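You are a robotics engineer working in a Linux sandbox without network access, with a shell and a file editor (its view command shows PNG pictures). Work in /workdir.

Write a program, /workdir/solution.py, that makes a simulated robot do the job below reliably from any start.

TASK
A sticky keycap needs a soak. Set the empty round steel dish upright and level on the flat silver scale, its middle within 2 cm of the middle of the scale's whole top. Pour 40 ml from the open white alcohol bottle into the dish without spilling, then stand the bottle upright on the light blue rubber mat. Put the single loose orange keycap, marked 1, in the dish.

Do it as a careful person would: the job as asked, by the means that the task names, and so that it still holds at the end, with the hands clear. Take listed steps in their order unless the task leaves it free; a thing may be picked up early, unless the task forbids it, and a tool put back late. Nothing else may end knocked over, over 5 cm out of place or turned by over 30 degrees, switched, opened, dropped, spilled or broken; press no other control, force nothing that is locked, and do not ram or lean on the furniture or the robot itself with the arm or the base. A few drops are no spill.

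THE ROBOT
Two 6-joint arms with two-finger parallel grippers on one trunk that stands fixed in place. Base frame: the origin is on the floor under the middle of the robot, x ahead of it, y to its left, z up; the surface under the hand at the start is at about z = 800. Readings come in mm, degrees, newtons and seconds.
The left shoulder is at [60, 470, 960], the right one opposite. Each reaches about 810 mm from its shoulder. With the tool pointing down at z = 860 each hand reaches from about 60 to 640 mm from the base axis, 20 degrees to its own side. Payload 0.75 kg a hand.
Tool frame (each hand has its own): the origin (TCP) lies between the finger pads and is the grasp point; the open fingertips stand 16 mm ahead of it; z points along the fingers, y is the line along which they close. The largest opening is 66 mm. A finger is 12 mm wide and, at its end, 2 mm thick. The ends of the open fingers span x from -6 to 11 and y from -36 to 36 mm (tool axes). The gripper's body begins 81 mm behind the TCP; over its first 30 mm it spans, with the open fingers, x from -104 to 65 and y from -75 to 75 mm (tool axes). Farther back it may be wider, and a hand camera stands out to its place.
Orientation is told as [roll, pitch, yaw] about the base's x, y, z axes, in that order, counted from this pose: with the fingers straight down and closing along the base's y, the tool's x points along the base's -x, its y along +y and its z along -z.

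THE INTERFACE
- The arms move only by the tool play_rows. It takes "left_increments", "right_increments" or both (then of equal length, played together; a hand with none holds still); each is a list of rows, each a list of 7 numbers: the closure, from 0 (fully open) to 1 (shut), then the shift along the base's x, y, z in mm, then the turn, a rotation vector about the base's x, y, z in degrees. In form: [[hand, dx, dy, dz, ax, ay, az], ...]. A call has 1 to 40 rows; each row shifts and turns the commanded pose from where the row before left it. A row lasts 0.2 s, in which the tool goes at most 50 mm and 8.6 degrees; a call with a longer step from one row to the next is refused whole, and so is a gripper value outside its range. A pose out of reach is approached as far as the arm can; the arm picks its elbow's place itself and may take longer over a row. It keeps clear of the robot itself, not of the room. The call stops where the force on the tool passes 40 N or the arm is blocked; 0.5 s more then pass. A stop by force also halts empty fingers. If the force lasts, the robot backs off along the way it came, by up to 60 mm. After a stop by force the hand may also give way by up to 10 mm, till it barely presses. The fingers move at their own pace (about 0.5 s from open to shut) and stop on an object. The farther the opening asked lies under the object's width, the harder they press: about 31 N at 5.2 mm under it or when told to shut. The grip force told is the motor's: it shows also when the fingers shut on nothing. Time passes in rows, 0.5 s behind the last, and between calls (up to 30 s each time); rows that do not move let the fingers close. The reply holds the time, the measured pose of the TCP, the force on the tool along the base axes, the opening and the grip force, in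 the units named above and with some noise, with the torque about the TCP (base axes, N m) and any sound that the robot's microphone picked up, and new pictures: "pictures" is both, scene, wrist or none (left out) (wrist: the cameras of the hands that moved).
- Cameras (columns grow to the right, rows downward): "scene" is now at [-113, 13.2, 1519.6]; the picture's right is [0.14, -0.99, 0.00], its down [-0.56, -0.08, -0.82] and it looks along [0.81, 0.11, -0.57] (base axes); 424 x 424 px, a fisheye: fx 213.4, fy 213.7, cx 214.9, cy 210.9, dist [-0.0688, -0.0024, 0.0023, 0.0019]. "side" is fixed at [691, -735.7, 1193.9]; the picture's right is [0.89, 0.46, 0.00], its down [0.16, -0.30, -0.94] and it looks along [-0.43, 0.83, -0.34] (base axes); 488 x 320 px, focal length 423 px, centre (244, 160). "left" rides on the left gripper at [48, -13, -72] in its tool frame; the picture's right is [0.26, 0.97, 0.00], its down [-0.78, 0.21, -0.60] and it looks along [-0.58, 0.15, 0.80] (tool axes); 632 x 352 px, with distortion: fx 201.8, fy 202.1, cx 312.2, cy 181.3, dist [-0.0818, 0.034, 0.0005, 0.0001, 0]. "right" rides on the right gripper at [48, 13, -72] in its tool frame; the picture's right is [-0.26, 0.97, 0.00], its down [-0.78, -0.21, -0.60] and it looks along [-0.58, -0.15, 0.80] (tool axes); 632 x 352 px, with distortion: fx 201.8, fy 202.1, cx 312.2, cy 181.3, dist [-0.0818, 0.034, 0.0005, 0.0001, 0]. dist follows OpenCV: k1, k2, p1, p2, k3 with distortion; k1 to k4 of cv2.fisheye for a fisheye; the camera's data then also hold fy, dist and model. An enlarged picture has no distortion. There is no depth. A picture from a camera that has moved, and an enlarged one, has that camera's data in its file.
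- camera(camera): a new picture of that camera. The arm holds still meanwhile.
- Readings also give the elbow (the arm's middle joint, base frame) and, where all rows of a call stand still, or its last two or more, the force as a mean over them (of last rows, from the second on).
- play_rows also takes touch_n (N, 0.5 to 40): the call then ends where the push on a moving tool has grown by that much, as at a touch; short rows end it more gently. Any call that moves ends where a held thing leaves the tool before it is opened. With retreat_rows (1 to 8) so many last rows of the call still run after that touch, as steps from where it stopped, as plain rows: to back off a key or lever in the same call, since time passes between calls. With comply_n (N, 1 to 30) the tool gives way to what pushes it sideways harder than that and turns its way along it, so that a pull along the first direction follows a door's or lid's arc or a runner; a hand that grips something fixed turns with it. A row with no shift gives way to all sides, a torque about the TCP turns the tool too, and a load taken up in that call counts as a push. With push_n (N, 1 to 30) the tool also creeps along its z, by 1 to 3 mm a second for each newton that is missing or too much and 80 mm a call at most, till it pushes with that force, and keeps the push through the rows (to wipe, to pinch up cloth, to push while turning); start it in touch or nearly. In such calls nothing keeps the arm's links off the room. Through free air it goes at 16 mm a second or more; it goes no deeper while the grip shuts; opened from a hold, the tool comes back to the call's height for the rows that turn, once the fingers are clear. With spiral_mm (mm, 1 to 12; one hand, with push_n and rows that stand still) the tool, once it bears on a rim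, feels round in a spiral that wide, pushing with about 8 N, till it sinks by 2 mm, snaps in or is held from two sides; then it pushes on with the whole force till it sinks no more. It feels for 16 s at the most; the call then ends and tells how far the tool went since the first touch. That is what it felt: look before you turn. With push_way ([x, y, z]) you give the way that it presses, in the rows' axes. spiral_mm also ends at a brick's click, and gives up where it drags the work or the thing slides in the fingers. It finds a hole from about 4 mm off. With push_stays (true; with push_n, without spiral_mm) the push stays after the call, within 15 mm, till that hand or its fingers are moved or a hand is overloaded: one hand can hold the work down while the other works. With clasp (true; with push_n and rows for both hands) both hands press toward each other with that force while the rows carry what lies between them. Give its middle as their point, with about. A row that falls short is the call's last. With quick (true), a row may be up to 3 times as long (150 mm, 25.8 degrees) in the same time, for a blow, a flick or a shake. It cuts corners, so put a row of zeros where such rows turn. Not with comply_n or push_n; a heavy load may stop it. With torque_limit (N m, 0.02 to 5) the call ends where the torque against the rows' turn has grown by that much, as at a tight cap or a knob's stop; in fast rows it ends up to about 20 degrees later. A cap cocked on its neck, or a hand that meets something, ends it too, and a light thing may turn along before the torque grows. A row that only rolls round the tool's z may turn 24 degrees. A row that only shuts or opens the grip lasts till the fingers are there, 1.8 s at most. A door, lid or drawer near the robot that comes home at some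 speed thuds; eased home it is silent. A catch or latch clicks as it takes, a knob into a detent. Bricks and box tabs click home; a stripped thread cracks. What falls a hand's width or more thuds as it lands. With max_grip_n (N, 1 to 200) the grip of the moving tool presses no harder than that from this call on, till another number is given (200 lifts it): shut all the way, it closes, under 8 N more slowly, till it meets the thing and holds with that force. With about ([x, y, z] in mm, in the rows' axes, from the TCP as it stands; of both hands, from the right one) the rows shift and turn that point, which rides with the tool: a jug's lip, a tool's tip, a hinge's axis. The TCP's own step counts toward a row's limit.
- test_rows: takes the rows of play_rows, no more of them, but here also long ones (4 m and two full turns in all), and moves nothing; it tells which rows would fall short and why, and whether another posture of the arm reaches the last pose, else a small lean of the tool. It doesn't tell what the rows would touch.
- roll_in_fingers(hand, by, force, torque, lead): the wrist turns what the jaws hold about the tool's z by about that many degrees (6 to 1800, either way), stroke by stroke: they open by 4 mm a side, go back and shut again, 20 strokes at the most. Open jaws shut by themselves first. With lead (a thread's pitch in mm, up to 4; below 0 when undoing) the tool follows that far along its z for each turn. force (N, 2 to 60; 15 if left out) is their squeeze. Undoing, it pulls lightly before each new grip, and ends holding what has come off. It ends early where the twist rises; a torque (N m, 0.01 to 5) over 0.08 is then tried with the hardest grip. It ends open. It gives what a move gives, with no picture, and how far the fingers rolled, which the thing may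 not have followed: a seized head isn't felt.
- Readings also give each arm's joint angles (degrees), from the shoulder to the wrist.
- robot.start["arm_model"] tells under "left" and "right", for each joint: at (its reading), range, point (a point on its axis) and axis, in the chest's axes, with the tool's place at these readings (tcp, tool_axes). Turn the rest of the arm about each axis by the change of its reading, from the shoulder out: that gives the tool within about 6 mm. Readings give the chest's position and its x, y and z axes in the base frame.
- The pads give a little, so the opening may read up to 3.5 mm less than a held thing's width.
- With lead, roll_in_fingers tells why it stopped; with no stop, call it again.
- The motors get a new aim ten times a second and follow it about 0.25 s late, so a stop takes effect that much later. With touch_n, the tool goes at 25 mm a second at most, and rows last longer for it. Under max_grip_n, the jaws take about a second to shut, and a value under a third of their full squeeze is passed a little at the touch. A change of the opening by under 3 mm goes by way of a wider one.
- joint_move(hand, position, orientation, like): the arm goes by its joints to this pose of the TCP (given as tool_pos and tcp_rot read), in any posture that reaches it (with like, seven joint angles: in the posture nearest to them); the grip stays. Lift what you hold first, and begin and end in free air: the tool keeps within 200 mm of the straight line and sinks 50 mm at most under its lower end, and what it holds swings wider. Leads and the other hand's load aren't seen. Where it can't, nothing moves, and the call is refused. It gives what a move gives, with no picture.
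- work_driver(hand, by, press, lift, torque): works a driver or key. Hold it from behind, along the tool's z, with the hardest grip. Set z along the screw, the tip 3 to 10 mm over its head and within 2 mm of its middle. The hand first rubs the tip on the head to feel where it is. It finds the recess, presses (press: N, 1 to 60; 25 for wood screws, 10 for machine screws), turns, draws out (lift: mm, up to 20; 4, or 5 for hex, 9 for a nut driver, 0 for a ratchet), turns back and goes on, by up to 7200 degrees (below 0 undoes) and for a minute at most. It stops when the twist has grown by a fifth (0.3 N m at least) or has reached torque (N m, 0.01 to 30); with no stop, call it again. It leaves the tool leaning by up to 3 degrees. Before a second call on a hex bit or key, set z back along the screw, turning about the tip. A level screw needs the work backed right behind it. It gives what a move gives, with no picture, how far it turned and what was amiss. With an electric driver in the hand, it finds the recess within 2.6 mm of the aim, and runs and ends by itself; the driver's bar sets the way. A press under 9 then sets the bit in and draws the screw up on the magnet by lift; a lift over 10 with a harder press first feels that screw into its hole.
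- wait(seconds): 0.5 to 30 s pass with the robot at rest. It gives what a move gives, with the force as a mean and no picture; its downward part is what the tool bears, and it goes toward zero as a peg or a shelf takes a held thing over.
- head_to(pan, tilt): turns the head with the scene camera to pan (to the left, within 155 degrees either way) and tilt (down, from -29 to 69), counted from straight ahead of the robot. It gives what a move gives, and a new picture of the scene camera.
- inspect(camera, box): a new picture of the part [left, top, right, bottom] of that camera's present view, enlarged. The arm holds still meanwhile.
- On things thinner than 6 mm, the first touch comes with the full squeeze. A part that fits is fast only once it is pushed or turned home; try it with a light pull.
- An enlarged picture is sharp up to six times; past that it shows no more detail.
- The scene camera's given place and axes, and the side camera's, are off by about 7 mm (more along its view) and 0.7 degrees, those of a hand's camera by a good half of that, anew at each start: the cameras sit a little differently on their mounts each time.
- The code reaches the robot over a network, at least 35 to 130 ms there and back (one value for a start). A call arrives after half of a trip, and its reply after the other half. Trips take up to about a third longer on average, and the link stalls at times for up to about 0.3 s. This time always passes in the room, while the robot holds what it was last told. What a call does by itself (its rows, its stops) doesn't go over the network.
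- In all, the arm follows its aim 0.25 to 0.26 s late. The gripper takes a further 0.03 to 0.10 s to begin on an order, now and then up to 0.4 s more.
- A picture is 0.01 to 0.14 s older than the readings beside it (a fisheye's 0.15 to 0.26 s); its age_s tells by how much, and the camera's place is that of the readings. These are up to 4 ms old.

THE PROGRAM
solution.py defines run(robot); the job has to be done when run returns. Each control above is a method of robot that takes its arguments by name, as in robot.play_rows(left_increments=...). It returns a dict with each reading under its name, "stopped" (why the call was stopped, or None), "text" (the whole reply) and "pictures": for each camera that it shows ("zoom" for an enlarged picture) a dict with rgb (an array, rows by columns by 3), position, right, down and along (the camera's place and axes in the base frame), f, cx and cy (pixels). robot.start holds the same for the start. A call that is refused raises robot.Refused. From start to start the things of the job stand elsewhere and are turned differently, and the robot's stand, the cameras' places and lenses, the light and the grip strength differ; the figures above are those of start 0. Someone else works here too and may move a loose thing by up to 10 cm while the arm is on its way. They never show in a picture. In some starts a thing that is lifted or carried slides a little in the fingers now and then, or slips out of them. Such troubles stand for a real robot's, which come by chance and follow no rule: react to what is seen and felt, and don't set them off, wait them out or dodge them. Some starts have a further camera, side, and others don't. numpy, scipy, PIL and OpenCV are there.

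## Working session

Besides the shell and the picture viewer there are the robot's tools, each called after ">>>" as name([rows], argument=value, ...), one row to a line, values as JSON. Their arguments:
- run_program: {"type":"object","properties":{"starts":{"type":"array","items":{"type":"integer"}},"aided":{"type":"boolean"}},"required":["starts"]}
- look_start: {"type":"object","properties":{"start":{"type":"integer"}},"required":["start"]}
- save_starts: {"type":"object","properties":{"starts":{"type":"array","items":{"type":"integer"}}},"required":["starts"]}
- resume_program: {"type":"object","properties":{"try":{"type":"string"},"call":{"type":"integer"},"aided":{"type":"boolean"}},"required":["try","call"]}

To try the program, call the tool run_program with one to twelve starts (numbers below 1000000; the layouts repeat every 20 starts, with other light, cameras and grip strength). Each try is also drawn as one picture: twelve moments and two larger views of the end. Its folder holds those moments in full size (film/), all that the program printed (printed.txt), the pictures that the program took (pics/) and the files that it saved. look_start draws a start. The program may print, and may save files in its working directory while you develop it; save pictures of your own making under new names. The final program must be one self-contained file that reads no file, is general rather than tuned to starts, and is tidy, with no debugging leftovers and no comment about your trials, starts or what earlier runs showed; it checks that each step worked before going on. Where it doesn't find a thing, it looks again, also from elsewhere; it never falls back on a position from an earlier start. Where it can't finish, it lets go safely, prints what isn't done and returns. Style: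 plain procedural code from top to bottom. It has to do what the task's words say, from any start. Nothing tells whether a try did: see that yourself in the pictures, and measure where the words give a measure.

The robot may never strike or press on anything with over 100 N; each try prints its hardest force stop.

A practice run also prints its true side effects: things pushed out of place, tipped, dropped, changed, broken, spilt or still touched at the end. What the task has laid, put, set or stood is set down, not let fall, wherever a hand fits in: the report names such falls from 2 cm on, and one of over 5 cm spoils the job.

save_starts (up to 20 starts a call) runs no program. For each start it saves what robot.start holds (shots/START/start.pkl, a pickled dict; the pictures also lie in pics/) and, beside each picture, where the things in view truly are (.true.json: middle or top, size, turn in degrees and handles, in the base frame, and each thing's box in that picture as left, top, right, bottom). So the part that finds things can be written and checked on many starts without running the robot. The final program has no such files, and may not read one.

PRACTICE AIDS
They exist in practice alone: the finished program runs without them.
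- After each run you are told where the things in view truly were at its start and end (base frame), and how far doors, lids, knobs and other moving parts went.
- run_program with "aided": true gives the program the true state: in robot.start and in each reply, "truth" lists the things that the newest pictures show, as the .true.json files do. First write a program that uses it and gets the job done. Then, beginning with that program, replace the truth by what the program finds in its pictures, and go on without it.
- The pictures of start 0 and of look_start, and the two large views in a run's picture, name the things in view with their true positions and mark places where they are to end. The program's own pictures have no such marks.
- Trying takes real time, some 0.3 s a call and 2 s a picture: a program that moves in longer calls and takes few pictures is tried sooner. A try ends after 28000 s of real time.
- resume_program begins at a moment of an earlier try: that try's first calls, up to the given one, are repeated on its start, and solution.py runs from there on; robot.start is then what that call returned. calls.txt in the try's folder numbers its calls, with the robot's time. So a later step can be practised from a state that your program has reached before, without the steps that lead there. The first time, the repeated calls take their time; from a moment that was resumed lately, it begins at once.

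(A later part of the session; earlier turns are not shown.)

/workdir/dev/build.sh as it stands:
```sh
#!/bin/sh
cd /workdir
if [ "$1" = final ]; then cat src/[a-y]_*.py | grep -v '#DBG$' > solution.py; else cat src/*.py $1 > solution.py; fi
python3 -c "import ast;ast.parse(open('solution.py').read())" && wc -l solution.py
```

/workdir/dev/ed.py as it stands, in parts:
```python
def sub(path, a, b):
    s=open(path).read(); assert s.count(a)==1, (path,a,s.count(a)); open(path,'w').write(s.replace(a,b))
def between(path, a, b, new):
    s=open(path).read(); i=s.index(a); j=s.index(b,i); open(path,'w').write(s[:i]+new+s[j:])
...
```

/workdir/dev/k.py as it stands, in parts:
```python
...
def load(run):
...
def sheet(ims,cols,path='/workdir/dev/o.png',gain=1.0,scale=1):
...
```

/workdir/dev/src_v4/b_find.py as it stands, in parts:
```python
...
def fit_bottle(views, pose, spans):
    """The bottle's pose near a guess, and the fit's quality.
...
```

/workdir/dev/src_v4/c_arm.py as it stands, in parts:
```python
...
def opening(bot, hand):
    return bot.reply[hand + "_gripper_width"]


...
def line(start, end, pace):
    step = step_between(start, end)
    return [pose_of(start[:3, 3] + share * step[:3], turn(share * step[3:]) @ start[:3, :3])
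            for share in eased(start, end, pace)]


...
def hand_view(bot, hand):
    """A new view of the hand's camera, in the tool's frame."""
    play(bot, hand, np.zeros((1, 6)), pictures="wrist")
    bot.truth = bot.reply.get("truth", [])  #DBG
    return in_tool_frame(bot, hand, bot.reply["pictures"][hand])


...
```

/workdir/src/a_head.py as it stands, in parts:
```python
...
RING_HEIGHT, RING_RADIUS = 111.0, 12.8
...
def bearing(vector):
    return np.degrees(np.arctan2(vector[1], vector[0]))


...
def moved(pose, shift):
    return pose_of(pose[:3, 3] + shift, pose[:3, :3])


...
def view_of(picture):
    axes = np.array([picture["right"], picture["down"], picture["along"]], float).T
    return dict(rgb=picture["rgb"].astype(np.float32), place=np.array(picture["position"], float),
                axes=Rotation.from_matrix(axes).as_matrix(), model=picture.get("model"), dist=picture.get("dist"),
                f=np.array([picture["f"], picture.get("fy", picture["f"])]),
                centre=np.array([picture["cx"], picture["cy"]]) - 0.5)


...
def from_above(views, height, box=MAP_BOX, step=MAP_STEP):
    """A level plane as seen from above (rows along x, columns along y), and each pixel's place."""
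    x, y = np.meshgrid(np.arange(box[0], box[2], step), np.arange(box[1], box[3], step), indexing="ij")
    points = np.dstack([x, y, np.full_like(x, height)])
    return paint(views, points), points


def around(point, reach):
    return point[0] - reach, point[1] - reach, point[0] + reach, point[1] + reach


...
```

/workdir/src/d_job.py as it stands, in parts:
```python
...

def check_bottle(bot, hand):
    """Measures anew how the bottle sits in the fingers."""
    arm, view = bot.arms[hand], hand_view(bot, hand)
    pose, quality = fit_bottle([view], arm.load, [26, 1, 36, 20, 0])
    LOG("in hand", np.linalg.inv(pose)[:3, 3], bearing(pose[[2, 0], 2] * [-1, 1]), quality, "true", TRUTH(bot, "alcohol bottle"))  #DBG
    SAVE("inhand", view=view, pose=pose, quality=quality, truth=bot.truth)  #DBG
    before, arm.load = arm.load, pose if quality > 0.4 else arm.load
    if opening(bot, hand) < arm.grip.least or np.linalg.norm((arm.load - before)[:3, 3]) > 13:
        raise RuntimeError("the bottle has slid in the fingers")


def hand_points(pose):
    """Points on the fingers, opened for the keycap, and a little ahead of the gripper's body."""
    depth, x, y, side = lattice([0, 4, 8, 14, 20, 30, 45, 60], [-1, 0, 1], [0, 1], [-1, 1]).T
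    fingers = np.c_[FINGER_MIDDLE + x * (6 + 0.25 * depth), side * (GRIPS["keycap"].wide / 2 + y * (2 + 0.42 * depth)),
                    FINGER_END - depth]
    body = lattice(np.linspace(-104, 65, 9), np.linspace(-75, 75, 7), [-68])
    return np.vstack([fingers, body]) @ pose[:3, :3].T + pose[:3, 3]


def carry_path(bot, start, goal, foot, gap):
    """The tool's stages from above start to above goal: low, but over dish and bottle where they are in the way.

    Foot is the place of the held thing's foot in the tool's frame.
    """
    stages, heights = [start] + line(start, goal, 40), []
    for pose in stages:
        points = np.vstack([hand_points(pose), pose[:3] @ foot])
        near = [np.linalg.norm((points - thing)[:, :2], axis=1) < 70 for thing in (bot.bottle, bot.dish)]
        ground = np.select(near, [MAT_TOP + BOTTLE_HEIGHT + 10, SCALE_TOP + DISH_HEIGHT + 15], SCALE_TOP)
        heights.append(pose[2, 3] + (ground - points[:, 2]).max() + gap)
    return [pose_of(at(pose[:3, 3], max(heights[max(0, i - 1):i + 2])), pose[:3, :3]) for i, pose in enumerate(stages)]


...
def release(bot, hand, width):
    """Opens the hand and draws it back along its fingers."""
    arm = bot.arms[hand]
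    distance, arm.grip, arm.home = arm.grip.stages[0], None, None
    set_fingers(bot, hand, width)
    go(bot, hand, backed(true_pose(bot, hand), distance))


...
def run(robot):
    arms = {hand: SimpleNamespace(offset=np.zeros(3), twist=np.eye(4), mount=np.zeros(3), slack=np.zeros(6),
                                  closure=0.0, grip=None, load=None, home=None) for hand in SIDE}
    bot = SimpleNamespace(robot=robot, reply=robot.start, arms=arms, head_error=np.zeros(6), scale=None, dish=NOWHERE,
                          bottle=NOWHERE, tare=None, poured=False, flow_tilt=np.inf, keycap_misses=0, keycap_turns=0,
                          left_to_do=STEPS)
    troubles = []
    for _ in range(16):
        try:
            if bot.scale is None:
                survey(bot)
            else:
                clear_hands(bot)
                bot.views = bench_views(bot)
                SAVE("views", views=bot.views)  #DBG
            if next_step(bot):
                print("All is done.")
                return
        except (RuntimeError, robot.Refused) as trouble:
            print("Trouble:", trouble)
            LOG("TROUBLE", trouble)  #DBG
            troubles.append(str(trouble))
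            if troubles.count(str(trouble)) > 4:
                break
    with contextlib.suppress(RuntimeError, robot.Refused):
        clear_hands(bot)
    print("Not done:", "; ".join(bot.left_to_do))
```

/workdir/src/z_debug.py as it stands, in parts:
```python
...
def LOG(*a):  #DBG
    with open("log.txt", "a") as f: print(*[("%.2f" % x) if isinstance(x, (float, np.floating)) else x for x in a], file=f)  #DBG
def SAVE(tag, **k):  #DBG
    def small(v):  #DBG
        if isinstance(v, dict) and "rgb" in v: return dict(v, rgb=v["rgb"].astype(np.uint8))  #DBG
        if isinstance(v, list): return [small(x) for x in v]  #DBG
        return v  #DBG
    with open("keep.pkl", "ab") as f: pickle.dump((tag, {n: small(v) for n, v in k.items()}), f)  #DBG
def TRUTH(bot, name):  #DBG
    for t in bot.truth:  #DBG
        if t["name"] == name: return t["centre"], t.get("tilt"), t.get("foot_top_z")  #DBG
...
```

```bash
cd /workdir && cat src/c_arm.py src/z_debug.py; cat dev/x_slip.py dev/b5.py dev/ed.py dev/rep.sh dev/sum.sh; ls runs | tail -20
```

```text
# ---------------------------------------------------------------- the arms

def shoulder(hand):
    return np.array([60.0, 470.0 * SIDE[hand], 960.0])


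def joints_at(hand, pose):
    """The six joint angles for a pose of the tool, with the elbow up."""
    reach = backed(pose, HAND_LENGTH)[:3, 3] - shoulder(hand)
    span, slope = np.linalg.norm(reach), bearing([reach[2], np.hypot(reach[0], reach[1])])
    upper, fore = (slope + sign * np.degrees(np.arccos(np.clip((a * a + span * span - b * b) / (2 * a * span), -1, 1)))
                   for sign, a, b in [(-1, UPPER_ARM, FOREARM), (1, FOREARM, UPPER_ARM)])
    wrist = Rotation.from_matrix((turn(UP * bearing(reach)) @ turn([0, fore, 0])).T @ pose[:3, :3])
    pitch = upper - UPPER_ARM_LEAN
    return np.r_[bearing(reach), pitch, fore - pitch, wrist.as_euler("ZYZ", degrees=True)]


def pose_at(hand, joints):
    upper, fore = (turn(UP * joints[0]) @ turn([0, joints[1] + angle, 0]) for angle in (UPPER_ARM_LEAN, joints[2]))
    axes = fore @ Rotation.from_euler("ZYZ", joints[3:], degrees=True).as_matrix()
    return pose_of(shoulder(hand) + (UPPER_ARM * upper + FOREARM * fore + HAND_LENGTH * axes)[:, 2], axes)


def joint_room(hand, poses):
    """The least angle that a joint has to spare along these poses."""
    joints = np.array([joints_at(hand, pose) for pose in poses])
    return min((joints - JOINT_RANGE[0]).min(), (JOINT_RANGE[1] - joints).min())


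def in_reach(bot, hand, path):
    """Whether the robot finds that the tool can go through these poses, even if they lay a little nearer to it."""
    poses = [true_pose(bot, hand)] + [moved(pose, [-10, 0, -4]) for pose in path]
    rows = [[0, *map(float, step_between(start, end))] for start, end in zip(poses, poses[1:])]
    text = bot.robot.test_rows(**{hand + "_increments": rows})["text"]
    if "fall short" in text: LOG("test", text[:200])  #DBG
    return "fall short" not in text


def easiest(bot, hand, choices, path_of):
    """The first of the choices whose path is in reach and leaves the joints ample room, or else the roomiest."""
    ranked = sorted(choices, key=lambda choice: -min(12, joint_room(hand, path_of(choice))))
    return next((choice for choice in ranked[:20] if in_reach(bot, hand, path_of(choice))), ranked[0])


def read_pose(reply, hand):
    axes = Rotation.from_euler("xyz", reply[hand + "_tcp_rot"], degrees=True).as_matrix() @ FINGERS_DOWN
    return pose_of(reply[hand + "_tool_pos"], axes)


def true_pose(bot, hand):
    arm = bot.arms[hand]
    return moved(read_pose(bot.reply, hand) @ arm.twist, arm.offset)


def correct(bot, hand, pose):
    """Takes this pose as the tool's true one."""
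    arm, read = bot.arms[hand], read_pose(bot.reply, hand)
    arm.offset = pose[:3, 3] - read[:3, 3]
    arm.twist = pose_of(np.zeros(3), read[:3, :3].T @ pose[:3, :3])


def opening(bot, hand):
    return bot.reply[hand + "_gripper_width"]


def eased(start, end, pace):
    """Shares of the way, one a row, that begin and end gently."""
    step = step_between(start, end)
    count = int(1.6 * max(np.linalg.norm(step[:3]), 5 * np.linalg.norm(step[3:])) / pace) + 2
    return (1 - np.cos(np.pi * np.arange(1, count + 1) / count)) / 2


def line(start, end, pace):
    step = step_between(start, end)
    return [pose_of(start[:3, 3] + share * step[:3], turn(share * step[3:]) @ start[:3, :3])
            for share in eased(start, end, pace)]


def play(bot, hand, steps, **options):
    rows = [[bot.arms[hand].closure, *map(float, step)] for step in steps]
    for first in range(0, len(rows), 40):
        bot.reply = bot.robot.play_rows(**{hand + "_increments": rows[first:first + 40]}, **options)
        if bot.reply["stopped"]:
            raise RuntimeError(f"the {hand} arm was stopped: {bot.reply['stopped']}")


def follow(bot, hand, path):
    """Moves the tool through true poses. A joint that changes its way is led on through its play."""
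    arm = bot.arms[hand]
    last = read_pose(bot.reply, hand)
    joints, first_slack, steps = joints_at(hand, last), arm.slack, []
    for pose in path:
        ahead = joints_at(hand, moved(pose, -arm.offset) @ arm.twist.T)
        arm.slack = np.clip(arm.slack + 5 * (ahead - joints), -JOINT_PLAY, JOINT_PLAY)
        command = pose_at(hand, ahead + arm.slack - first_slack)
        step = step_between(last, command)
        parts = int(max(np.linalg.norm(step[:3]) / 48, np.linalg.norm(step[3:]) / 8.4)) + 1
        steps += [step / parts] * parts
        joints, last = ahead, command
    before = joints_at(hand, read_pose(bot.reply, hand))  #DBG
    play(bot, hand, steps + [np.zeros(6)])
    if not hasattr(arm, "cmd"): arm.cmd = read_pose(bot.robot.start, hand)  #DBG
    for step in steps: arm.cmd = pose_of(arm.cmd[:3, 3] + step[:3], turn(step[3:]) @ arm.cmd[:3, :3])  #DBG
    SAVE("move", hand=hand, before=before, cmd=joints_at(hand, arm.cmd), got=joints_at(hand, read_pose(bot.reply, hand)), want=joints, slack=arm.slack, width=opening(bot, hand), rows=len(steps))  #DBG
    LOG(hand, "t", bot.reply["time"], "rows", len(steps), "to", path[-1][:3, 3], "miss", step_between(path[-1], true_pose(bot, hand)), "F", np.array(bot.reply[hand + "_wrist_force"]), "j", joints.round(), "w", opening(bot, hand), repr(bot.reply["text"][-400:]) if "short" in bot.reply["text"] else "")  #DBG
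    if np.linalg.norm(true_pose(bot, hand)[:3, 3] - path[-1][:3, 3]) > 45:
        raise RuntimeError(f"the {hand} arm fell short")


def go(bot, hand, pose, pace=STEADY, within=np.inf):
    """Moves the tool straight to a pose, and corrects it till it is within so many mm."""
    for _ in range(5):
        follow(bot, hand, line(true_pose(bot, hand), pose, pace))
        if np.linalg.norm(true_pose(bot, hand)[:3, 3] - pose[:3, 3]) < within:
            break


def raised(hand, pose):
    """The pose lifted above all things, and drawn toward the shoulder as far as the arm's length asks."""
    pose = moved(pose, UP * max(0, BENCH + 200 - pose[2, 3]))
    reach = backed(pose, HAND_LENGTH)[:3, 3] - shoulder(hand)
    excess = np.hypot(reach[0], reach[1]) - np.sqrt(max(0, 570 ** 2 - reach[2] ** 2))
    return moved(pose, -max(0, excess) * heading(bearing(reach)))


def swing(bot, hand, pose):
    """Moves the empty hand to a pose: up, over all things by its joints, and down."""
    start = true_pose(bot, hand)
    high = [raised(hand, end) for end in (start, pose)]
    first, second = (joints_at(hand, end) for end in high)
    over = [pose_at(hand, first + share * (second - first)) for share in eased(*high, FAST)]
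    LOG("swing lowest", min((p[:3] @ np.array([[0, 0, 16, 1], [0, 75, -80, 1], [0, -75, -80, 1], [65, 0, -72, 1], [-104, 0, -88, 1]]).T)[2].min() for p in over), "room", joint_room(hand, line(start, high[0], FAST) + line(high[1], pose, FAST)))  #DBG
    follow(bot, hand, line(start, high[0], FAST) + over + line(high[1], pose, FAST))


def park(bot, hand):
    swing(bot, hand, pose_of([250, 480 * SIDE[hand], 1120], FINGERS_DOWN))


def set_fingers(bot, hand, width, **options):
    bot.arms[hand].closure = float(np.clip(1 - width / FULL_OPENING, 0, 1))
    play(bot, hand, np.zeros((3, 6)), **options)
    LOG(hand, "fingers", width, opening(bot, hand), bot.reply[hand + "_gripper_force"])  #DBG


# ---------------------------------------------------------------- looking

def carried(view, pose):
    return dict(view, place=pose[:3, :3] @ view["place"] + pose[:3, 3], axes=pose[:3, :3] @ view["axes"])


def in_tool_frame(bot, hand, picture):
    view = carried(view_of(picture), np.linalg.inv(read_pose(bot.reply, hand)))
    return dict(view, place=view["place"] + bot.arms[hand].mount)


def hand_view(bot, hand):
    """A new view of the hand's camera, in the tool's frame."""
    play(bot, hand, np.zeros((1, 6)), pictures="wrist")
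    bot.truth = bot.reply.get("truth", [])  #DBG
    return in_tool_frame(bot, hand, bot.reply["pictures"][hand])


def look(bot, hand):
    """A new view of the hand's camera. Where it shows enough of the bench, it corrects the arm's reading."""
    own = hand_view(bot, hand)
    arm = bot.arms[hand]  #DBG
    located = locate_view(carried(own, true_pose(bot, hand)), bot.bench_map)
    before = true_pose(bot, hand)  #DBG
    if located is not None:
        axes = located["axes"] @ own["axes"].T
        correct(bot, hand, pose_of(located["place"] - axes @ own["place"], axes))
    LOG(hand, "look", "LOST" if located is None else step_between(before, true_pose(bot, hand)), "offset", arm.offset, turn_vector(arm.twist[:3, :3]))  #DBG
    SAVE("look", hand=hand, view=carried(own, true_pose(bot, hand)), pose=true_pose(bot, hand), truth=bot.truth, found=located is not None, read=read_pose(bot.reply, hand))  #DBG
    return carried(own, true_pose(bot, hand))


def enlarge(bot, camera, view, point, half):
    """An enlarged picture of a camera, so many pixels of its view around a point."""
    u, v = np.clip(project(view, point), half, np.array(view["rgb"].shape[1::-1]) - half).astype(int).tolist()
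    reply = bot.robot.inspect(camera=camera, box=[u - half, v - half, u + half, v + half])
    bot.truth = reply.get("truth", [])  #DBG
    return reply["pictures"]["zoom"]


def close_look(bot, hand, point, reach):
    """An enlarged view of the hand's camera, so many mm around a point."""
    view = look(bot, hand)
    half = int(np.clip(reach * view["f"][0] / np.linalg.norm(point - view["place"]), 30, 170))
    return carried(in_tool_frame(bot, hand, enlarge(bot, hand, view, point, half)), true_pose(bot, hand))


def head_view(bot, point, half):
    return shifted(view_of(enlarge(bot, "scene", bot.scene, point, half)), bot.head_error)


def bench_views(bot):
    return [head_view(bot, [x, y, BENCH], 36) for x in (300, 560) for y in range(-440, 441, 220)]


def survey(bot):
    """Parks the arms, learns how the cameras sit and maps the bench."""
    for hand, arm in bot.arms.items():
        park(bot, hand)
        shift, quality = mount_shift(hand_view(bot, hand))
        if quality > 0.35:
            arm.mount += shift
        LOG(hand, "mount", shift, quality)  #DBG
    for pan, tilt in [(0, 52), (10, 45), (-10, 58)]:
        bot.reply = bot.robot.head_to(pan=pan, tilt=tilt)
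        bot.scene = view_of(bot.reply["pictures"]["scene"])
        views = bench_views(bot)
        scale = find_scale(views)
        scale, error = (None, None) if scale is None else fit_scale(views, scale, True)
        if scale is not None:
            bot.scale, bot.head_error, bot.views = scale, error, [shifted(view, error) for view in views]
            bot.bench_map = from_above(bot.views, BENCH)[0].mean(-1)
            LOG("scale", scale, error)  #DBG
            bot.base_truth = bot.reply.get("truth", [])  #DBG
            SAVE("survey", views=bot.views, scale=scale, truth=bot.base_truth)  #DBG
            return
    raise RuntimeError("the scale was not found")
import pickle, time  #DBG
np.set_printoptions(precision=1, suppress=True, linewidth=220)  #DBG
DEBUG = {}  #DBG
KEEP = []  #DBG
def LOG(*a):  #DBG
    with open("log.txt", "a") as f: print(*[("%.2f" % x) if isinstance(x, (float, np.floating)) else x for x in a], file=f)  #DBG
def SAVE(tag, **k):  #DBG
    def small(v):  #DBG
        if isinstance(v, dict) and "rgb" in v: return dict(v, rgb=v["rgb"].astype(np.uint8))  #DBG
        if isinstance(v, list): return [small(x) for x in v]  #DBG
        return v  #DBG
    with open("keep.pkl", "ab") as f: pickle.dump((tag, {n: small(v) for n, v in k.items()}), f)  #DBG
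def TRUTH(bot, name):  #DBG
    for t in bot.truth:  #DBG
        if t["name"] == name: return t["centre"], t.get("tilt"), t.get("foot_top_z")  #DBG
def DROP(bot, hand, goal): pass  #DBG
import sys
RNG = np.random.default_rng(int(time.time() * 1000) % 100000)
LEFT = {"dish": 1, "bottle": 2, "keycap": 1}
plain_go, plain_carry, STATE = go, carry, {}
def carry(bot, hand, goal):
    name = [n for n, g in GRIPS.items() if g is bot.arms[hand].grip][0]
    homeward = sys._getframe(1).f_code.co_name == "clear_hands"
    caller = sys._getframe(1).f_code.co_name
    STATE.update(at=None, count=0, name=name)
    if not homeward and caller not in STATE:
        STATE[caller] = True
        STATE.update(at=RNG.uniform(0.0, 1.0) ** 1.3 * apart(held_pose(bot, hand)[:3, 3], goal[:3, 3]), goal=goal)
    try: plain_carry(bot, hand, goal)
    finally: STATE.update(at=None)
def go(bot, hand, pose, pace=STEADY, within=np.inf):
    if STATE.get("at") is not None and held_pose(bot, hand)[2, 3] > 822 and apart((pose @ bot.arms[hand].load)[:3, 3], STATE["goal"][:3, 3]) <= STATE["at"] + 1:
        STATE.update(at=None)
        LOG("INJECT", STATE["name"], held_pose(bot, hand)[:3, 3])
        set_fingers(bot, hand, opening(bot, hand) + (9 if STATE["name"] != "dish" else 14))
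        set_fingers(bot, hand, 0)
        if opening(bot, hand) < GRIPS[STATE["name"]].least and STATE["name"] != "bottle": raise RuntimeError("injected drop")
    plain_go(bot, hand, pose, pace, within)
exec(open('/workdir/dev/k.py').read())
ims=[]
nom=np.linalg.inv(pose_of([8,0,60],aim(0,55)))
def outline(p):
    h=np.arange(0,128,4.);r=np.interp(h,*np.transpose(BOTTLE_PROFILE))
    pts=[np.c_[0*h,s*r,h] for s in(1,-1)]+[UP*111+12.8*heading(np.arange(0,360,10))]
    return np.vstack(pts)@p[:3,:3].T+p[:3,3]
for run,idx in [('025_start67',[0,9,10,11]),('025_start74',[9,12,20]),('025_start69',[])]:
    I=[r for r in load(run) if r.tag=='inhand']
    S=[n for n,r in enumerate(I) if np.linalg.inv(r.pose)[2,3]>80]
    for n in ([0] if '67' in run else [])+S[:1]+S[2:3]+(S[-2:-1] if '67' not in run else []):
        r=I[n]; p,q=fit_bottle([r.view],nom,[26,1,36,0,0]); p2,q2=fit_bottle([r.view],nom,[26,3,36,12,0])
        print(run,n,np.linalg.inv(p)[:3,3],'%.2f'%q,'|',np.linalg.inv(p2)[:3,3],'%.1f %.2f'%(bearing(p2[[2,0],2]*[-1,1]),q2),TRUTH(r,'alcohol bottle'))
        ims.append(draw(r.view,outline(p))[:,100:530])
sheet(ims,3,gain=1.2)
def sub(path, a, b):
    s=open(path).read(); assert s.count(a)==1, (path,a,s.count(a)); open(path,'w').write(s.replace(a,b))
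def between(path, a, b, new):
    s=open(path).read(); i=s.index(a); j=s.index(b,i); open(path,'w').write(s[:i]+new+s[j:])
A,B,C,D=['/workdir/src/%s.py'%n for n in('a_head','b_find','c_arm','d_job')]
#!/bin/sh
for d in /workdir/runs/$1*; do echo "$(basename $d) $(grep -E 'GRAMS|POURED|TROUBLE|METER end' $d/log.txt | sed 's/the commanded pose is now the measured one//' | cut -c1-130 | paste -s -d'|')"; done
#!/bin/sh
# usage: sum.sh RUN pattern
for d in /workdir/runs/$1*; do echo "== $d"; grep -E "$2" $d/log.txt | cut -c1-${3:-170}; done
021_start52
021_start61
022_start52
023_start61
024_start66
024_start67
024_start68
024_start69
024_start70
024_start71
024_start72
024_start73
024_start74
024_start75
024_start78
024_start81
025_start58
025_start67
025_start69
025_start74
```

```bash
cd /workdir && for d in runs/024* runs/025*; do echo "$d $(grep 'in hand' $d/log.txt | sed 's/.*\] \(-\?[0-9.]*\) \([0-9.]*\) true.*/\2/' | sort -n | head -4 | paste -s -d' ')  n=$(grep -c 'in hand' $d/log.txt)"; done; grep 'in hand' runs/024_start66/log.txt | cut -c1-150
```

```text
runs/024_start66 0.68 0.69 0.70 0.70  n=16
runs/024_start67 0.71 0.71 0.73 0.73  n=16
runs/024_start68 0.71 0.71 0.72 0.73  n=16
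runs/024_start69 0.06 0.10 0.68  n=3
runs/024_start70 0.71 0.72 0.73 0.73  n=16
runs/024_start71 0.70 0.71 0.72 0.73  n=17
runs/024_start72 0.63 0.63 0.63 0.68  n=16
runs/024_start73 0.70 0.70 0.72 0.72  n=16
runs/024_start74 0.08 0.70 0.70  n=3
runs/024_start75 0.75 0.75 0.75 0.76  n=16
runs/024_start78 0.68 0.68 0.69 0.70  n=16
runs/024_start81 0.58 0.59 0.60 0.60  n=22
runs/025_start58   n=0
runs/025_start67 0.24 0.32 0.32 0.33  n=16
runs/025_start69 0.36 0.37 0.40 0.41  n=54
runs/025_start74 0.50 0.51 0.51 0.51  n=25
in hand [ 8.2  0.5 64.4] -54.00 0.72 true None
in hand [ 7.6  0.5 64.4] -54.50 0.73 true None
in hand [ 7.8  0.5 64.8] -53.50 0.70 true None
in hand [ 8.1  1.  64.9] -54.50 0.79 true None
in hand [ 8.2  1.  64.8] -54.00 0.81 true None
in hand [ 8.1  1.  64.4] -54.50 0.78 true None
in hand [ 8.1  1.  63.4] -54.50 0.79 true None
in hand [ 8.8  1.  65.7] -53.50 0.77 true None
in hand [ 8.2  1.5 64.8] -54.00 0.76 true None
in hand [ 8.2  1.  64.8] -54.00 0.78 true None
in hand [ 8.6  1.  64.9] -54.50 0.75 true None
in hand [ 8.   1.  63.5] -55.00 0.73 true None
in hand [ 8.1  1.  64.9] -54.50 0.75 true None
in hand [ 7.   0.5 63.9] -55.00 0.68 true None
in hand [ 7.   0.5 63.9] -55.00 0.69 true None
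in hand [ 7.6  0.  64.9] -54.50 0.70 true None
```

```bash
cd /workdir && cat dev/k.py | head -40; cat > dev/b6.py <<'EOF'
exec(open('/workdir/dev/k.py').read())
import time
for run in ['025_start67','025_start74','025_start69','024_start69','024_start74']:
    I=[r for r in load(run) if r.tag=='inhand']
    nom=I[0].pose
    print(run,len(I))
    for n,r in enumerate(I):
        if n>0 and r.quality>0.6: continue
        if n>22: break
        t=time.time(); p,q=fit_bottle([r.view],nom,[26,3,36,20,0]); t=time.time()-t
        shift=np.linalg.inv(nom)[:3,:3]@((p-nom)[:3]@[0,0,111,1])
        print(' ',n,shift,'%.2f'%q,'was %.2f'%r.quality,'%.1fs'%t,TRUTH(r,'alcohol bottle'))
EOF
python3 dev/b6.py
```

```text
import pickle,glob,sys,time
exec(''.join(open(f).read() for f in sorted(glob.glob('/workdir/src/*.py'))))
def load(run):
    d=glob.glob(f'/workdir/runs/{run}*')[0]; out=[]
    with open(d+'/keep.pkl','rb') as f:
        while True:
            try: tag,k=pickle.load(f)
            except EOFError: return out
            def big(v):
                if isinstance(v,dict) and 'rgb' in v: return dict(v,rgb=v['rgb'].astype(np.float32))
                if isinstance(v,list): return [big(x) for x in v]
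                return v
            out.append(SimpleNamespace(tag=tag,**{n:big(v) for n,v in k.items()}))
def sheet(ims,cols,path='/workdir/dev/o.png',gain=1.0,scale=1):
    ims=[np.clip(np.asarray(i,float)*gain,0,255).astype(np.uint8) for i in ims]
    ims=[np.dstack([i]*3) if i.ndim==2 else i for i in ims]
    h=max(i.shape[0] for i in ims); w=max(i.shape[1] for i in ims)
    ims=[np.pad(i,((0,h-i.shape[0]+2),(0,w-i.shape[1]+2),(0,0))) for i in ims]
    while len(ims)%cols: ims.append(ims[0]*0)
    im=np.vstack([np.hstack(ims[i:i+cols]) for i in range(0,len(ims),cols)])
    if scale!=1: im=cv2.resize(im,None,fx=scale,fy=scale,interpolation=cv2.INTER_CUBIC if scale>1 else cv2.INTER_AREA)
    cv2.imwrite(path,im[...,::-1])
def draw(view,pts,col=(255,0,0),im=None):
    im=view['rgb'].copy() if im is None else im
    for u,v in project(view,pts).reshape(-1,2):
        if 0<=u<im.shape[1]-1 and 0<=v<im.shape[0]-1: im[int(round(v)),int(round(u))]=col
    return im
025_start67 16
  0 [0. 0. 0.] 0.73 was 0.73 0.3s ([265.0, -168.0, 864.0], 0, [800.0, 928.0])
  9 [  5.   -7.  -28.5] 0.47 was 0.37 0.3s ([383.0, -82.0, 866.0], 14, [797.0, 936.0])
  10 [  1.6  -8.5 -30.5] 0.39 was 0.35 0.3s ([396.0, -74.0, 866.0], 25, [797.0, 934.0])
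  11 [  2.3  -8.5 -30.6] 0.41 was 0.33 0.3s ([408.0, -71.0, 865.0], 29, [795.0, 934.0])
  12 [ -4.   -7.  -31.1] 0.42 was 0.34 0.3s ([413.0, -67.0, 864.0], 33, [793.0, 935.0])
  13 [ -4.5  -7.  -31.1] 0.42 was 0.32 0.3s ([413.0, -67.0, 864.0], 33, [793.0, 935.0])
  14 [ -5.5  -6.5 -31.6] 0.39 was 0.32 0.3s ([415.0, -66.0, 864.0], 33, [793.0, 935.0])
  15 [  7.4  -0.5 -35.4] 0.31 was 0.24 0.3s ([417.0, -93.0, 860.0], 46, [790.0, 930.0])
025_start74 25
  0 [0. 0. 0.] 0.74 was 0.74 0.3s ([467.0, -262.0, 864.0], 0, [800.0, 928.0])
  9 [  3.7   0.5 -31. ] 0.52 was 0.52 0.3s ([465.0, -78.0, 866.0], 13, [798.0, 935.0])
  10 [  5.3   0.5 -31.1] 0.52 was 0.52 0.3s ([463.0, -79.0, 887.0], 15, [818.0, 955.0])
  11 [  6.2   0.  -33.1] 0.50 was 0.50 0.3s ([462.0, -79.0, 901.0], 14, [833.0, 970.0])
  12 [  4.7   0.5 -31. ] 0.51 was 0.51 0.3s ([461.0, -80.0, 898.0], 14, [830.0, 966.0])
  13 [  7.2  -0.5 -33.1] 0.52 was 0.51 0.3s ([461.0, -80.0, 898.0], 14, [830.0, 967.0])
  14 [  7.2  -0.5 -32.6] 0.51 was 0.51 0.3s ([462.0, -80.0, 900.0], 14, [831.0, 968.0])
  15 [  5.1   0.  -31.6] 0.52 was 0.51 0.3s ([461.0, -85.0, 896.0], 13, [827.0, 964.0])
  16 [  6.1  -0.  -32.6] 0.51 was 0.51 0.3s ([461.0, -86.0, 900.0], 13, [832.0, 968.0])
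  17 [  4.8   0.5 -31.1] 0.53 was 0.53 0.3s ([459.0, -91.0, 900.0], 12, [832.0, 969.0])
  18 [  4.1   1.  -31. ] 0.52 was 0.52 0.3s ([461.0, -107.0, 902.0], 12, [834.0, 970.0])
  19 [  6.7   0.  -33.1] 0.51 was 0.51 0.3s ([459.0, -131.0, 899.0], 8, [832.0, 966.0])
  20 [  6.   -0.5 -32.5] 0.52 was 0.52 0.3s ([461.0, -157.0, 899.0], 2, [834.0, 964.0])
  21 [  5.5   0.  -33. ] 0.51 was 0.52 0.3s ([462.0, -190.0, 900.0], 2, [835.0, 965.0])
  22 [  5.6   0.  -33.1] 0.52 was 0.52 0.3s ([461.0, -221.0, 899.0], 2, [834.0, 964.0])
025_start69 54
  0 [0. 0. 0.] 0.68 was 0.68 0.3s ([248.0, -237.0, 864.0], 0, [800.0, 928.0])
  1 [  1.5  -2.  -23. ] 0.55 was 0.55 0.3s ([248.0, -237.0, 874.0], 1, [810.0, 939.0])
  2 [  2.  -2. -23.] 0.55 was 0.55 0.3s ([249.0, -237.0, 894.0], 1, [829.0, 958.0])
  3 [  2.5  -1.5 -23. ] 0.56 was 0.56 0.3s ([248.0, -239.0, 895.0], 1, [831.0, 960.0])
  4 [  1.5  -1.5 -23.5] 0.57 was 0.58 0.3s ([245.0, -241.0, 893.0], 2, [828.0, 958.0])
024_start69 3
  0 [0. 0. 0.] 0.68 was 0.68 0.3s None
  1 [  6.6  -0.5 -28.3] 0.14 was 0.10 0.3s None
  2 [-11.5   1.  -28.5] 0.10 was 0.06 0.3s None
024_start74 3
  0 [0. 0. 0.] 0.70 was 0.70 0.3s None
  2 [14.1  0.  36.7] 0.14 was 0.08 0.3s None
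```

```bash
cd /workdir && cat > dev/e.py <<'EOF'
exec(open('/workdir/dev/ed.py').read())
between(D,'def check_bottle(','def hand_points(','''def check_bottle(bot, hand):
    """Measures anew how the bottle sits in the fingers. Once it has slid, only the place of its ring is trusted."""
    arm, view = bot.arms[hand], hand_view(bot, hand)
    pose, quality = fit_bottle([view], arm.load, [26, 3, 36, 20, 0])
    shift = (pose - arm.load)[:3] @ [0, 0, RING_HEIGHT, 1]
    LOG("in hand", np.linalg.inv(pose)[:3, 3], bearing(pose[[2, 0], 2] * [-1, 1]), quality, "true", TRUTH(bot, "alcohol bottle"), "shift", shift, arm.slid)  #DBG
    SAVE("inhand", view=view, pose=pose, quality=quality, truth=bot.truth)  #DBG
    known, arm.slid = arm.slid, arm.slid or quality < 0.45 or np.linalg.norm(shift) > 13
    arm.load = moved(arm.load, shift * (quality > 0.3)) if arm.slid else pose
    if arm.slid and not known or opening(bot, hand) < arm.grip.least:
        raise RuntimeError("the bottle has slid in the fingers")


''')
sub(D,'line(start, goal, 40), []','line(start, goal, 28), []')
sub(D,'distance, arm.grip, arm.home = arm.grip.stages[0], None, None','distance, arm.grip, arm.home, arm.slid = arm.grip.stages[0], None, None, False')
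sub(D,'grip=None, load=None, home=None)','grip=None, load=None, home=None, slid=False)')
EOF
python3 dev/e.py && dev/build.sh dev/x_slip.py
```

```text
1333 solution.py
```

>>> run_program(starts=[67,74,63,65], aided=true)

```text
start 67: the program ran to its end; ended at 847 s after 709 calls; force stops 0; side effects: sampler/cap1 tipped; sampler/cap1 was dropped, not set down; picture: runs/026_start67/film.png
truly, at the start (base frame, mm): rinsing dish middle [340.0, 260.0, 815.0], turned -166.0 degrees; parts scale pan top [368.0, 20.0, 818.0], turned -90.0 degrees; alcohol bottle middle [264.0, -168.0, 864.0], turned -115.0 degrees; silicone mat middle [590.0, -50.0, 801.0], turned -89.0 degrees; number keycap middle [330.0, -250.0, 804.0], turned -90.0 degrees; dish top [340.0, 260.0, 804.0], turned -166.0 degrees; parts scale tare button middle [264.0, -35.0, 819.0], slid to -0.0 (shut 0.0, open 2.0); parts scale middle [350.0, 20.0, 809.0], turned -90.0 degrees; board brush middle [515.0, -100.0, 807.0], turned -84.0 degrees; pair of tweezers middle [600.0, -262.0, 804.0], turned -6.0 degrees; leg middle [592.0, -267.0, 804.0], turned to -0.0 degrees (shut 0.0, open 4.0); green row board middle [590.0, 20.0, 805.0], turned -87.0 degrees
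truly, at the end (base frame, mm): rinsing dish middle [349.0, 21.0, 833.0], turned 173.0 degrees; parts scale pan top [368.0, 20.0, 818.0], turned -90.0 degrees; alcohol bottle middle [582.0, -147.0, 867.0], turned -149.0 degrees; silicone mat middle [590.0, -50.0, 801.0], turned -89.0 degrees; number keycap middle [319.0, -173.0, 804.0], turned -151.0 degrees; dish top [349.0, 21.0, 822.0], turned 173.0 degrees
truly, parts that move: parts scale tare button slides from 0 (shut) to 2 (open) mm: -0 at the start, -0 to -0 on the way, -0 at the end; leg turns from 0 (shut) to 4 (open) degrees: -0 at the start, -0 to -0 on the way, -0 at the end; solder spool turns from 0 (shut) to 360 (open) degrees: 0 at the start, 0 to 0 on the way, 0 at the end; reflow plate switch turns from -12 (shut) to 12 (open) degrees: -12 at the start, -12 to -12 on the way, -12 at the end; reflow plate dial turns from 0 (shut) to 180 (open) degrees: 0 at the start, 0 to 0 on the way, 0 at the end
Trouble: injected drop
Trouble: the bottle was not where it had been seen
Trouble: the bottle has slid in the fingers
Trouble: the bottle has slid in the fingers
Trouble: injected drop
Trouble: the rows must be a list of 1 to 40 entries
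Trouble: the rows must be a list of 1 to 40 entries
Trouble: the rows must be a list of 1 to 40 entries
Trouble: the rows must be a list of 1 to 40 entries
Trouble: the rows must be a list of 1 to 40 entries
Not done: put the keycap in the dish

start 74: the program ran to its end; ended at 1299 s after 1067 calls; force stops 0; side effects: none; picture: runs/026_start74/film.png
truly, at the start (base frame, mm): rinsing dish middle [482.0, 263.0, 815.0], turned 93.0 degrees; parts scale pan top [418.0, 20.0, 818.0], turned -90.0 degrees; alcohol bottle middle [468.0, -263.0, 864.0], turned -20.0 degrees; silicone mat middle [640.0, -50.0, 801.0], turned -89.0 degrees; number keycap middle [380.0, -250.0, 804.0], turned -90.0 degrees; dish top [482.0, 263.0, 804.0], turned 93.0 degrees; parts scale tare button middle [314.0, -35.0, 819.0], slid to -0.0 (shut 0.0, open 2.0); parts scale middle [400.0, 20.0, 809.0], turned -90.0 degrees; board brush middle [565.0, -100.0, 807.0], turned -84.0 degrees; green row board middle [640.0, 20.0, 805.0], turned -87.0 degrees; pair of tweezers middle [650.0, -262.0, 804.0], turned -6.0 degrees; leg middle [642.0, -267.0, 804.0], turned to -0.0 degrees (shut 0.0, open 4.0)
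truly, at the end (base frame, mm): rinsing dish middle [398.0, 19.0, 833.0], turned 64.0 degrees; parts scale pan top [418.0, 20.0, 818.0], turned -90.0 degrees; alcohol bottle middle [629.0, -157.0, 867.0], turned 7.0 degrees; silicone mat middle [640.0, -50.0, 801.0], turned -89.0 degrees; number keycap middle [428.0, -93.0, 804.0], turned -165.0 degrees; dish top [398.0, 19.0, 822.0], turned 64.0 degrees
truly, parts that move: parts scale tare button slides from 0 (shut) to 2 (open) mm: -0 at the start, -0 to -0 on the way, -0 at the end; leg turns from 0 (shut) to 4 (open) degrees: -0 at the start, -0 to -0 on the way, -0 at the end; solder spool turns from 0 (shut) to 360 (open) degrees: 0 at the start, 0 to 0 on the way, 0 at the end; reflow plate switch turns from -12 (shut) to 12 (open) degrees: -12 at the start, -12 to -12 on the way, -12 at the end
Trouble: injected drop
Trouble: the bottle has slid in the fingers
Trouble: the bottle has slid in the fingers
Trouble: the bottle has slid in the fingers
Trouble: the bottle has slid in the fingers
Trouble: injected drop
Trouble: the dish has been moved
Trouble: the dish has been moved
Trouble: the dish has been moved
Trouble: the dish has been moved
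Trouble: the dish has been moved
Not done: put the keycap in the dish

start 63: the program ran to its end; ended at 467 s after 227 calls; force stops 0; side effects: none; picture: runs/026_start63/film.png
truly, at the start (base frame, mm): rinsing dish middle [324.0, 324.0, 815.0], turned 40.0 degrees; parts scale pan top [368.0, 120.0, 818.0], turned -90.0 degrees; alcohol bottle middle [401.0, -97.0, 864.0], turned 175.0 degrees; silicone mat middle [590.0, 50.0, 801.0], turned -89.0 degrees; number keycap middle [330.0, -150.0, 804.0], turned -90.0 degrees; dish top [324.0, 324.0, 804.0], turned 40.0 degrees; parts scale tare button middle [264.0, 65.0, 819.0], slid to -0.0 (shut 0.0, open 2.0); parts scale middle [350.0, 120.0, 809.0], turned -90.0 degrees; board brush middle [515.0, 0.0, 807.0], turned -84.0 degrees; pair of tweezers middle [600.0, -162.0, 804.0], turned -6.0 degrees; leg middle [592.0, -167.0, 804.0], turned to -0.0 degrees (shut 0.0, open 4.0); green row board middle [590.0, 120.0, 805.0], turned -87.0 degrees
truly, at the end (base frame, mm): rinsing dish middle [347.0, 223.0, 826.0], turned 25.0 degrees; parts scale pan top [368.0, 120.0, 818.0], turned -90.0 degrees; alcohol bottle middle [401.0, -97.0, 864.0], turned 175.0 degrees; silicone mat middle [590.0, 50.0, 801.0], turned -89.0 degrees; number keycap middle [330.0, -150.0, 804.0], turned -90.0 degrees; dish top [347.0, 218.0, 816.0], turned 25.0 degrees
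truly, parts that move: parts scale tare button slides from 0 (shut) to 2 (open) mm: -0 at the start, -0 to -0 on the way, -0 at the end; leg turns from 0 (shut) to 4 (open) degrees: -0 at the start, -0 to -0 on the way, -0 at the end; solder spool turns from 0 (shut) to 360 (open) degrees: 0 at the start, 0 to 0 on the way, 0 at the end
Trouble: injected drop
Trouble: the dish was not found
Trouble: the dish was not found
Trouble: the dish was not found
Trouble: the dish was not found
Trouble: the dish was not found
Not done: set the dish on the scale; pour 40 ml; stand the bottle on the mat; put the keycap in the dish

start 65: the program ran to its end; ended at 721 s after 633 calls; force stops 0; side effects: sampler/cap1 tipped; picture: runs/026_start65/film.png
truly, at the start (base frame, mm): rinsing dish middle [290.0, 281.0, 815.0], turned -146.0 degrees; parts scale pan top [368.0, 70.0, 818.0], turned -90.0 degrees; alcohol bottle middle [266.0, -208.0, 864.0], turned -15.0 degrees; silicone mat middle [590.0, 0.0, 801.0], turned -89.0 degrees; number keycap middle [330.0, -200.0, 804.0], turned -90.0 degrees; dish top [290.0, 281.0, 804.0], turned -146.0 degrees; parts scale middle [350.0, 70.0, 809.0], turned -90.0 degrees; parts scale tare button middle [264.0, 15.0, 819.0], slid to -0.0 (shut 0.0, open 2.0); green row board middle [590.0, 70.0, 805.0], turned -87.0 degrees; board brush middle [515.0, -50.0, 807.0], turned -84.0 degrees; iron lead middle [677.0, 282.0, 807.0]; lid middle [630.0, 440.0, 808.0], turned -90.0 degrees; pair of tweezers middle [600.0, -212.0, 804.0], turned -6.0 degrees; leg middle [592.0, -217.0, 804.0], turned to -0.0 degrees (shut 0.0, open 4.0)
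truly, at the end (base frame, mm): rinsing dish middle [348.0, 69.0, 833.0], turned -145.0 degrees; parts scale pan top [368.0, 70.0, 818.0], turned -90.0 degrees; alcohol bottle middle [582.0, -99.0, 867.0], turned -36.0 degrees; silicone mat middle [590.0, 0.0, 801.0], turned -89.0 degrees; number keycap middle [353.0, -90.0, 804.0], turned -85.0 degrees; dish top [348.0, 69.0, 822.0], turned -145.0 degrees
truly, parts that move: parts scale tare button slides from 0 (shut) to 2 (open) mm: -0 at the start, -0 to -0 on the way, -0 at the end; leg turns from 0 (shut) to 4 (open) degrees: -0 at the start, -0 to -0 on the way, -0 at the end; solder spool turns from 0 (shut) to 360 (open) degrees: 0 at the start, 0 to 0 on the way, 0 at the end; reflow plate switch turns from -12 (shut) to 12 (open) degrees: -12 at the start, -12 to -12 on the way, -12 at the end; reflow plate dial turns from 0 (shut) to 180 (open) degrees: 0 at the start, 0 to 0 on the way, 0 at the end
Trouble: injected drop
Trouble: the bottle has slid in the fingers
Trouble: the bottle has slid in the fingers
Trouble: injected drop
Trouble: the rows must be a list of 1 to 40 entries
Trouble: the rows must be a list of 1 to 40 entries
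Trouble: the rows must be a list of 1 to 40 entries
Trouble: the rows must be a list of 1 to 40 entries
Trouble: the rows must be a list of 1 to 40 entries
Not done: put the keycap in the dish
```

```bash
cd /workdir && grep -nE 'TROUBLE|INJECT|check dish|plan|keycap' runs/026_start74/log.txt | tail -40 | cut -c1-260; ls runs/026_start74/pics | tail -5
```

```text
607:search keycap [ 434.4 -104.1  800.    13.9    0. ] None [0.32]
612:keycap [(array([ 434.7, -103.6,  800. ,   16.1,    0. ]), np.float64(0.2533618936258654)), (array([ 434.4, -104.1,  800. ,   14.2,    0. ]), np.float64(0.3094925644403467))] true ([430.0, -99.0, 804.0], 0, [800.0, 809.0])
613:plan [403.2  13.9 833. ] 0.00 grasp 16.10 30.00 goal 54.65 30.00 [820. 852. 852. 852. 870. 895. 897. 897. 897. 897. 897. 897. 897. 897. 897. 853.] 62
618:take keycap 0 [ 434.7 -103.6  800.    16.1    0. ] [ 434.9 -103.6  800.    13.8    0. ] 0.44
621:take keycap 1 [ 434.9 -103.6  800.    13.8    0. ] [ 435.  -103.7  800.    14.2    0. ] 0.28
624:take keycap 2 [ 435.  -103.7  800.    14.2    0. ] [ 434.8 -103.8  800.    14.1    0. ] 0.26
671:check dish [-43.5  -0.8   0. ] 0.63
672:TROUBLE the dish has been moved
731:search keycap [ 433.3 -103.9  800.     7.4    0. ] None [0.46]
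736:keycap [(array([ 433.5, -103.2,  800. ,   14.2,    0. ]), np.float64(0.24031187395967402)), (array([ 433.3, -103.9,  800. ,    7.4,    0. ]), np.float64(0.44932689428066874))] true ([429.0, -99.0, 804.0], 0, [800.0, 809.0])
737:plan [403.2  13.9 833. ] 0.00 grasp 14.21 30.00 goal 54.65 30.00 [820. 852. 852. 852. 870. 895. 897. 897. 897. 897. 897. 897. 897. 897. 897. 853.] 62
742:take keycap 0 [ 433.5 -103.2  800.    14.2    0. ] [ 433.9 -103.5  800.    11.6    0. ] 0.42
745:take keycap 1 [ 433.9 -103.5  800.    11.6    0. ] [ 433.8 -103.5  800.    12.2    0. ] 0.32
748:take keycap 2 [ 433.8 -103.5  800.    12.2    0. ] [ 433.6 -103.5  800.    11.4    0. ] 0.26
792:check dish [-43.5  -0.8   0. ] 0.61
793:TROUBLE the dish has been moved
851:search keycap [ 431.8 -103.7  800.     7.7    0. ] None [0.47]
856:keycap [(array([ 432.1, -103. ,  800. ,   14.4,    0. ]), np.float64(0.2552851967713682)), (array([ 431.8, -103.7,  800. ,    7.5,    0. ]), np.float64(0.4485613855213155))] true ([428.0, -98.0, 804.0], 0, [800.0, 809.0])
857:plan [403.2  13.9 833. ] 0.00 grasp 14.42 30.00 goal 54.65 30.00 [820. 852. 852. 852. 870. 895. 897. 897. 897. 897. 897. 897. 897. 897. 897. 853.] 62
862:take keycap 0 [ 432.1 -103.   800.    14.4    0. ] [ 432.3 -103.3  800.    12.1    0. ] 0.43
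865:take keycap 1 [ 432.3 -103.3  800.    12.1    0. ] [ 432.2 -103.2  800.    12.     0. ] 0.30
868:take keycap 2 [ 432.2 -103.2  800.    12.     0. ] [ 432.1 -103.3  800.    11.4    0. ] 0.28
912:check dish [-43.5  -0.8   0. ] 0.62
913:TROUBLE the dish has been moved
972:search keycap [ 430.7 -102.5  800.     7.7    0. ] None [0.45]
977:keycap [(array([ 431. , -101.8,  800. ,   14.7,    0. ]), np.float64(0.2524147323365648)), (array([ 430.7, -102.6,  800. ,    7.8,    0. ]), np.float64(0.45857418789095455))] true ([426.0, -97.0, 804.0], 0, [800.0, 809.0])
978:plan [403.2  13.9 833. ] 0.00 grasp 14.72 30.00 goal 54.65 30.00 [820. 852. 852. 852. 870. 895. 897. 897. 897. 897. 897. 897. 897. 897. 897. 853.] 63
983:take keycap 0 [ 431.  -101.8  800.    14.7    0. ] [ 431.3 -102.   800.    11.7    0. ] 0.36
986:take keycap 1 [ 431.3 -102.   800.    11.7    0. ] [ 431.1 -102.1  800.    12.2    0. ] 0.31
991:take keycap 2 [ 431.1 -102.1  800.    12.2    0. ] [ 431.  -102.1  800.    12.     0. ] 0.26
1038:check dish [-43.5  -0.8   0. ] 0.62
1039:TROUBLE the dish has been moved
1097:search keycap [431.  -99.9 800.   12.9   0. ] None [0.33]
1102:keycap [(array([431.2, -99.2, 800. ,  15. ,   0. ]), np.float64(0.2679126868331594)), (array([431. , -99.9, 800. ,  12.9,   0. ]), np.float64(0.3299903692292289))] true ([427.0, -94.0, 804.0], 0, [800.0, 809.0])
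1103:plan [403.2  13.9 833. ] 0.00 grasp 14.96 30.00 goal 54.65 30.00 [820. 852. 852. 852. 880. 895. 897. 897. 897. 897. 897. 897. 897. 897. 897. 853.] 62
1108:take keycap 0 [431.2 -99.2 800.   15.    0. ] [431.5 -99.4 800.   12.9   0. ] 0.37
1111:take keycap 1 [431.5 -99.4 800.   12.9   0. ] [431.3 -99.4 800.   13.1   0. ] 0.29
1114:take keycap 2 [431.3 -99.4 800.   13.1   0. ] [431.5 -99.4 800.   12.8   0. ] 0.27
1158:check dish [-43.5  -0.8   0. ] 0.62
1159:TROUBLE the dish has been moved
995_right.png
997_right.json
997_right.png
998_zoom.json
998_zoom.png
```

```bash
cd /workdir && grep -n "inspect" runs/026_start74/calls.txt | tail -30 | cut -c1-140; grep -h 'check dish' runs/024*/log.txt runs/025*/log.txt runs/026*/log.txt | awk '{print $NF}' | sort -n | uniq -c | paste -s -d' '; grep -h 'check dish' runs/02[2-6]*/log.txt | grep -v None | tr -d '[]' | awk '{d=sqrt($3*$3+$4*$4); if (d>4) print}' | head -20
```

```text
800:800 940.4 s inspect
801:801 940.5 s inspect
802:802 940.5 s inspect
803:803 940.6 s inspect
808:808 951.5 s inspect
846:846 1003.4 s inspect
884:884 1058.4 s inspect
885:885 1058.5 s inspect
886:886 1058.6 s inspect
887:887 1058.6 s inspect
888:888 1058.7 s inspect
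889:889 1058.8 s inspect
890:890 1058.8 s inspect
891:891 1058.9 s inspect
892:892 1059.0 s inspect
893:893 1059.0 s inspect
898:898 1070.3 s inspect
940:940 1126.5 s inspect
977:977 1179.2 s inspect
978:978 1179.2 s inspect
979:979 1179.3 s inspect
980:980 1179.3 s inspect
981:981 1179.4 s inspect
982:982 1179.5 s inspect
983:983 1179.6 s inspect
984:984 1179.6 s inspect
985:985 1179.7 s inspect
986:986 1179.8 s inspect
991:991 1190.5 s inspect
1029:1029 1242.5 s inspect
      1 0.31       1 0.42       2 0.44       1 0.46       2 0.49       4 0.50       3 0.51       7 0.52      11 0.53       7 0.54      10 0.55      13 0.56       9 0.57       6 0.58      14 0.59       7 0.60       3 0.61       9 0.62       6 0.63       2 0.64       5 0.65       7 0.66       2 0.67       4 0.68       6 0.69       1 0.70       3 0.71       1 0.72       1 0.73       1 0.74       1 0.89       1 0.90       2 0.91       5 0.93      12 0.94       6 0.95
check dish -0.2 -4.5  0.  0.60
check dish -1.8 -4.   0.  0.62
check dish -2.  -3.8  0.  0.56
check dish -1.8 -3.8  0.  0.59
check dish -0.5 -4.   0.  0.62
check dish -43.5  -0.8   0.  0.63
check dish -43.5  -0.8   0.  0.61
check dish -43.5  -0.8   0.  0.62
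check dish -43.5  -0.8   0.  0.62
check dish -43.5  -0.8   0.  0.62
```

```bash
cd /workdir && ls runs/026_start74/pics | grep zoom.png | sort -n | tail -3; python3 - <<'EOF'
exec(open('/workdir/dev/k.py').read())
import json,glob
f=sorted(glob.glob('/workdir/runs/026_start74/pics/*_zoom.png'),key=lambda s:int(s.split('/')[-1].split('_')[0]))[-1]
print(f)
d=json.load(open(f.replace('.png','.json'))); d['rgb']=cv2.imread(f)[...,::-1]
print({k:v for k,v in d.items() if k!='rgb'})
v=view_of(d)
rgb,pts=from_above([v],848,around([403,14],100),0.5)
sheet([v['rgb'],rgb[::-1,::-1]],2)
EOF
```

```text
1045_zoom.png
1050_zoom.png
1089_zoom.png
/workdir/runs/026_start74/pics/1089_zoom.png
{'position': [-126.9, 0.0, 1493.0], 'right': [0.0, -1.0, 0.0], 'down': [-0.7879, 0.0, -0.6158], 'along': [0.6158, 0.0, -0.7879], 'f': 861.0, 'cx': 233.7, 'cy': 220.4, 'age_s': 0.225}
```

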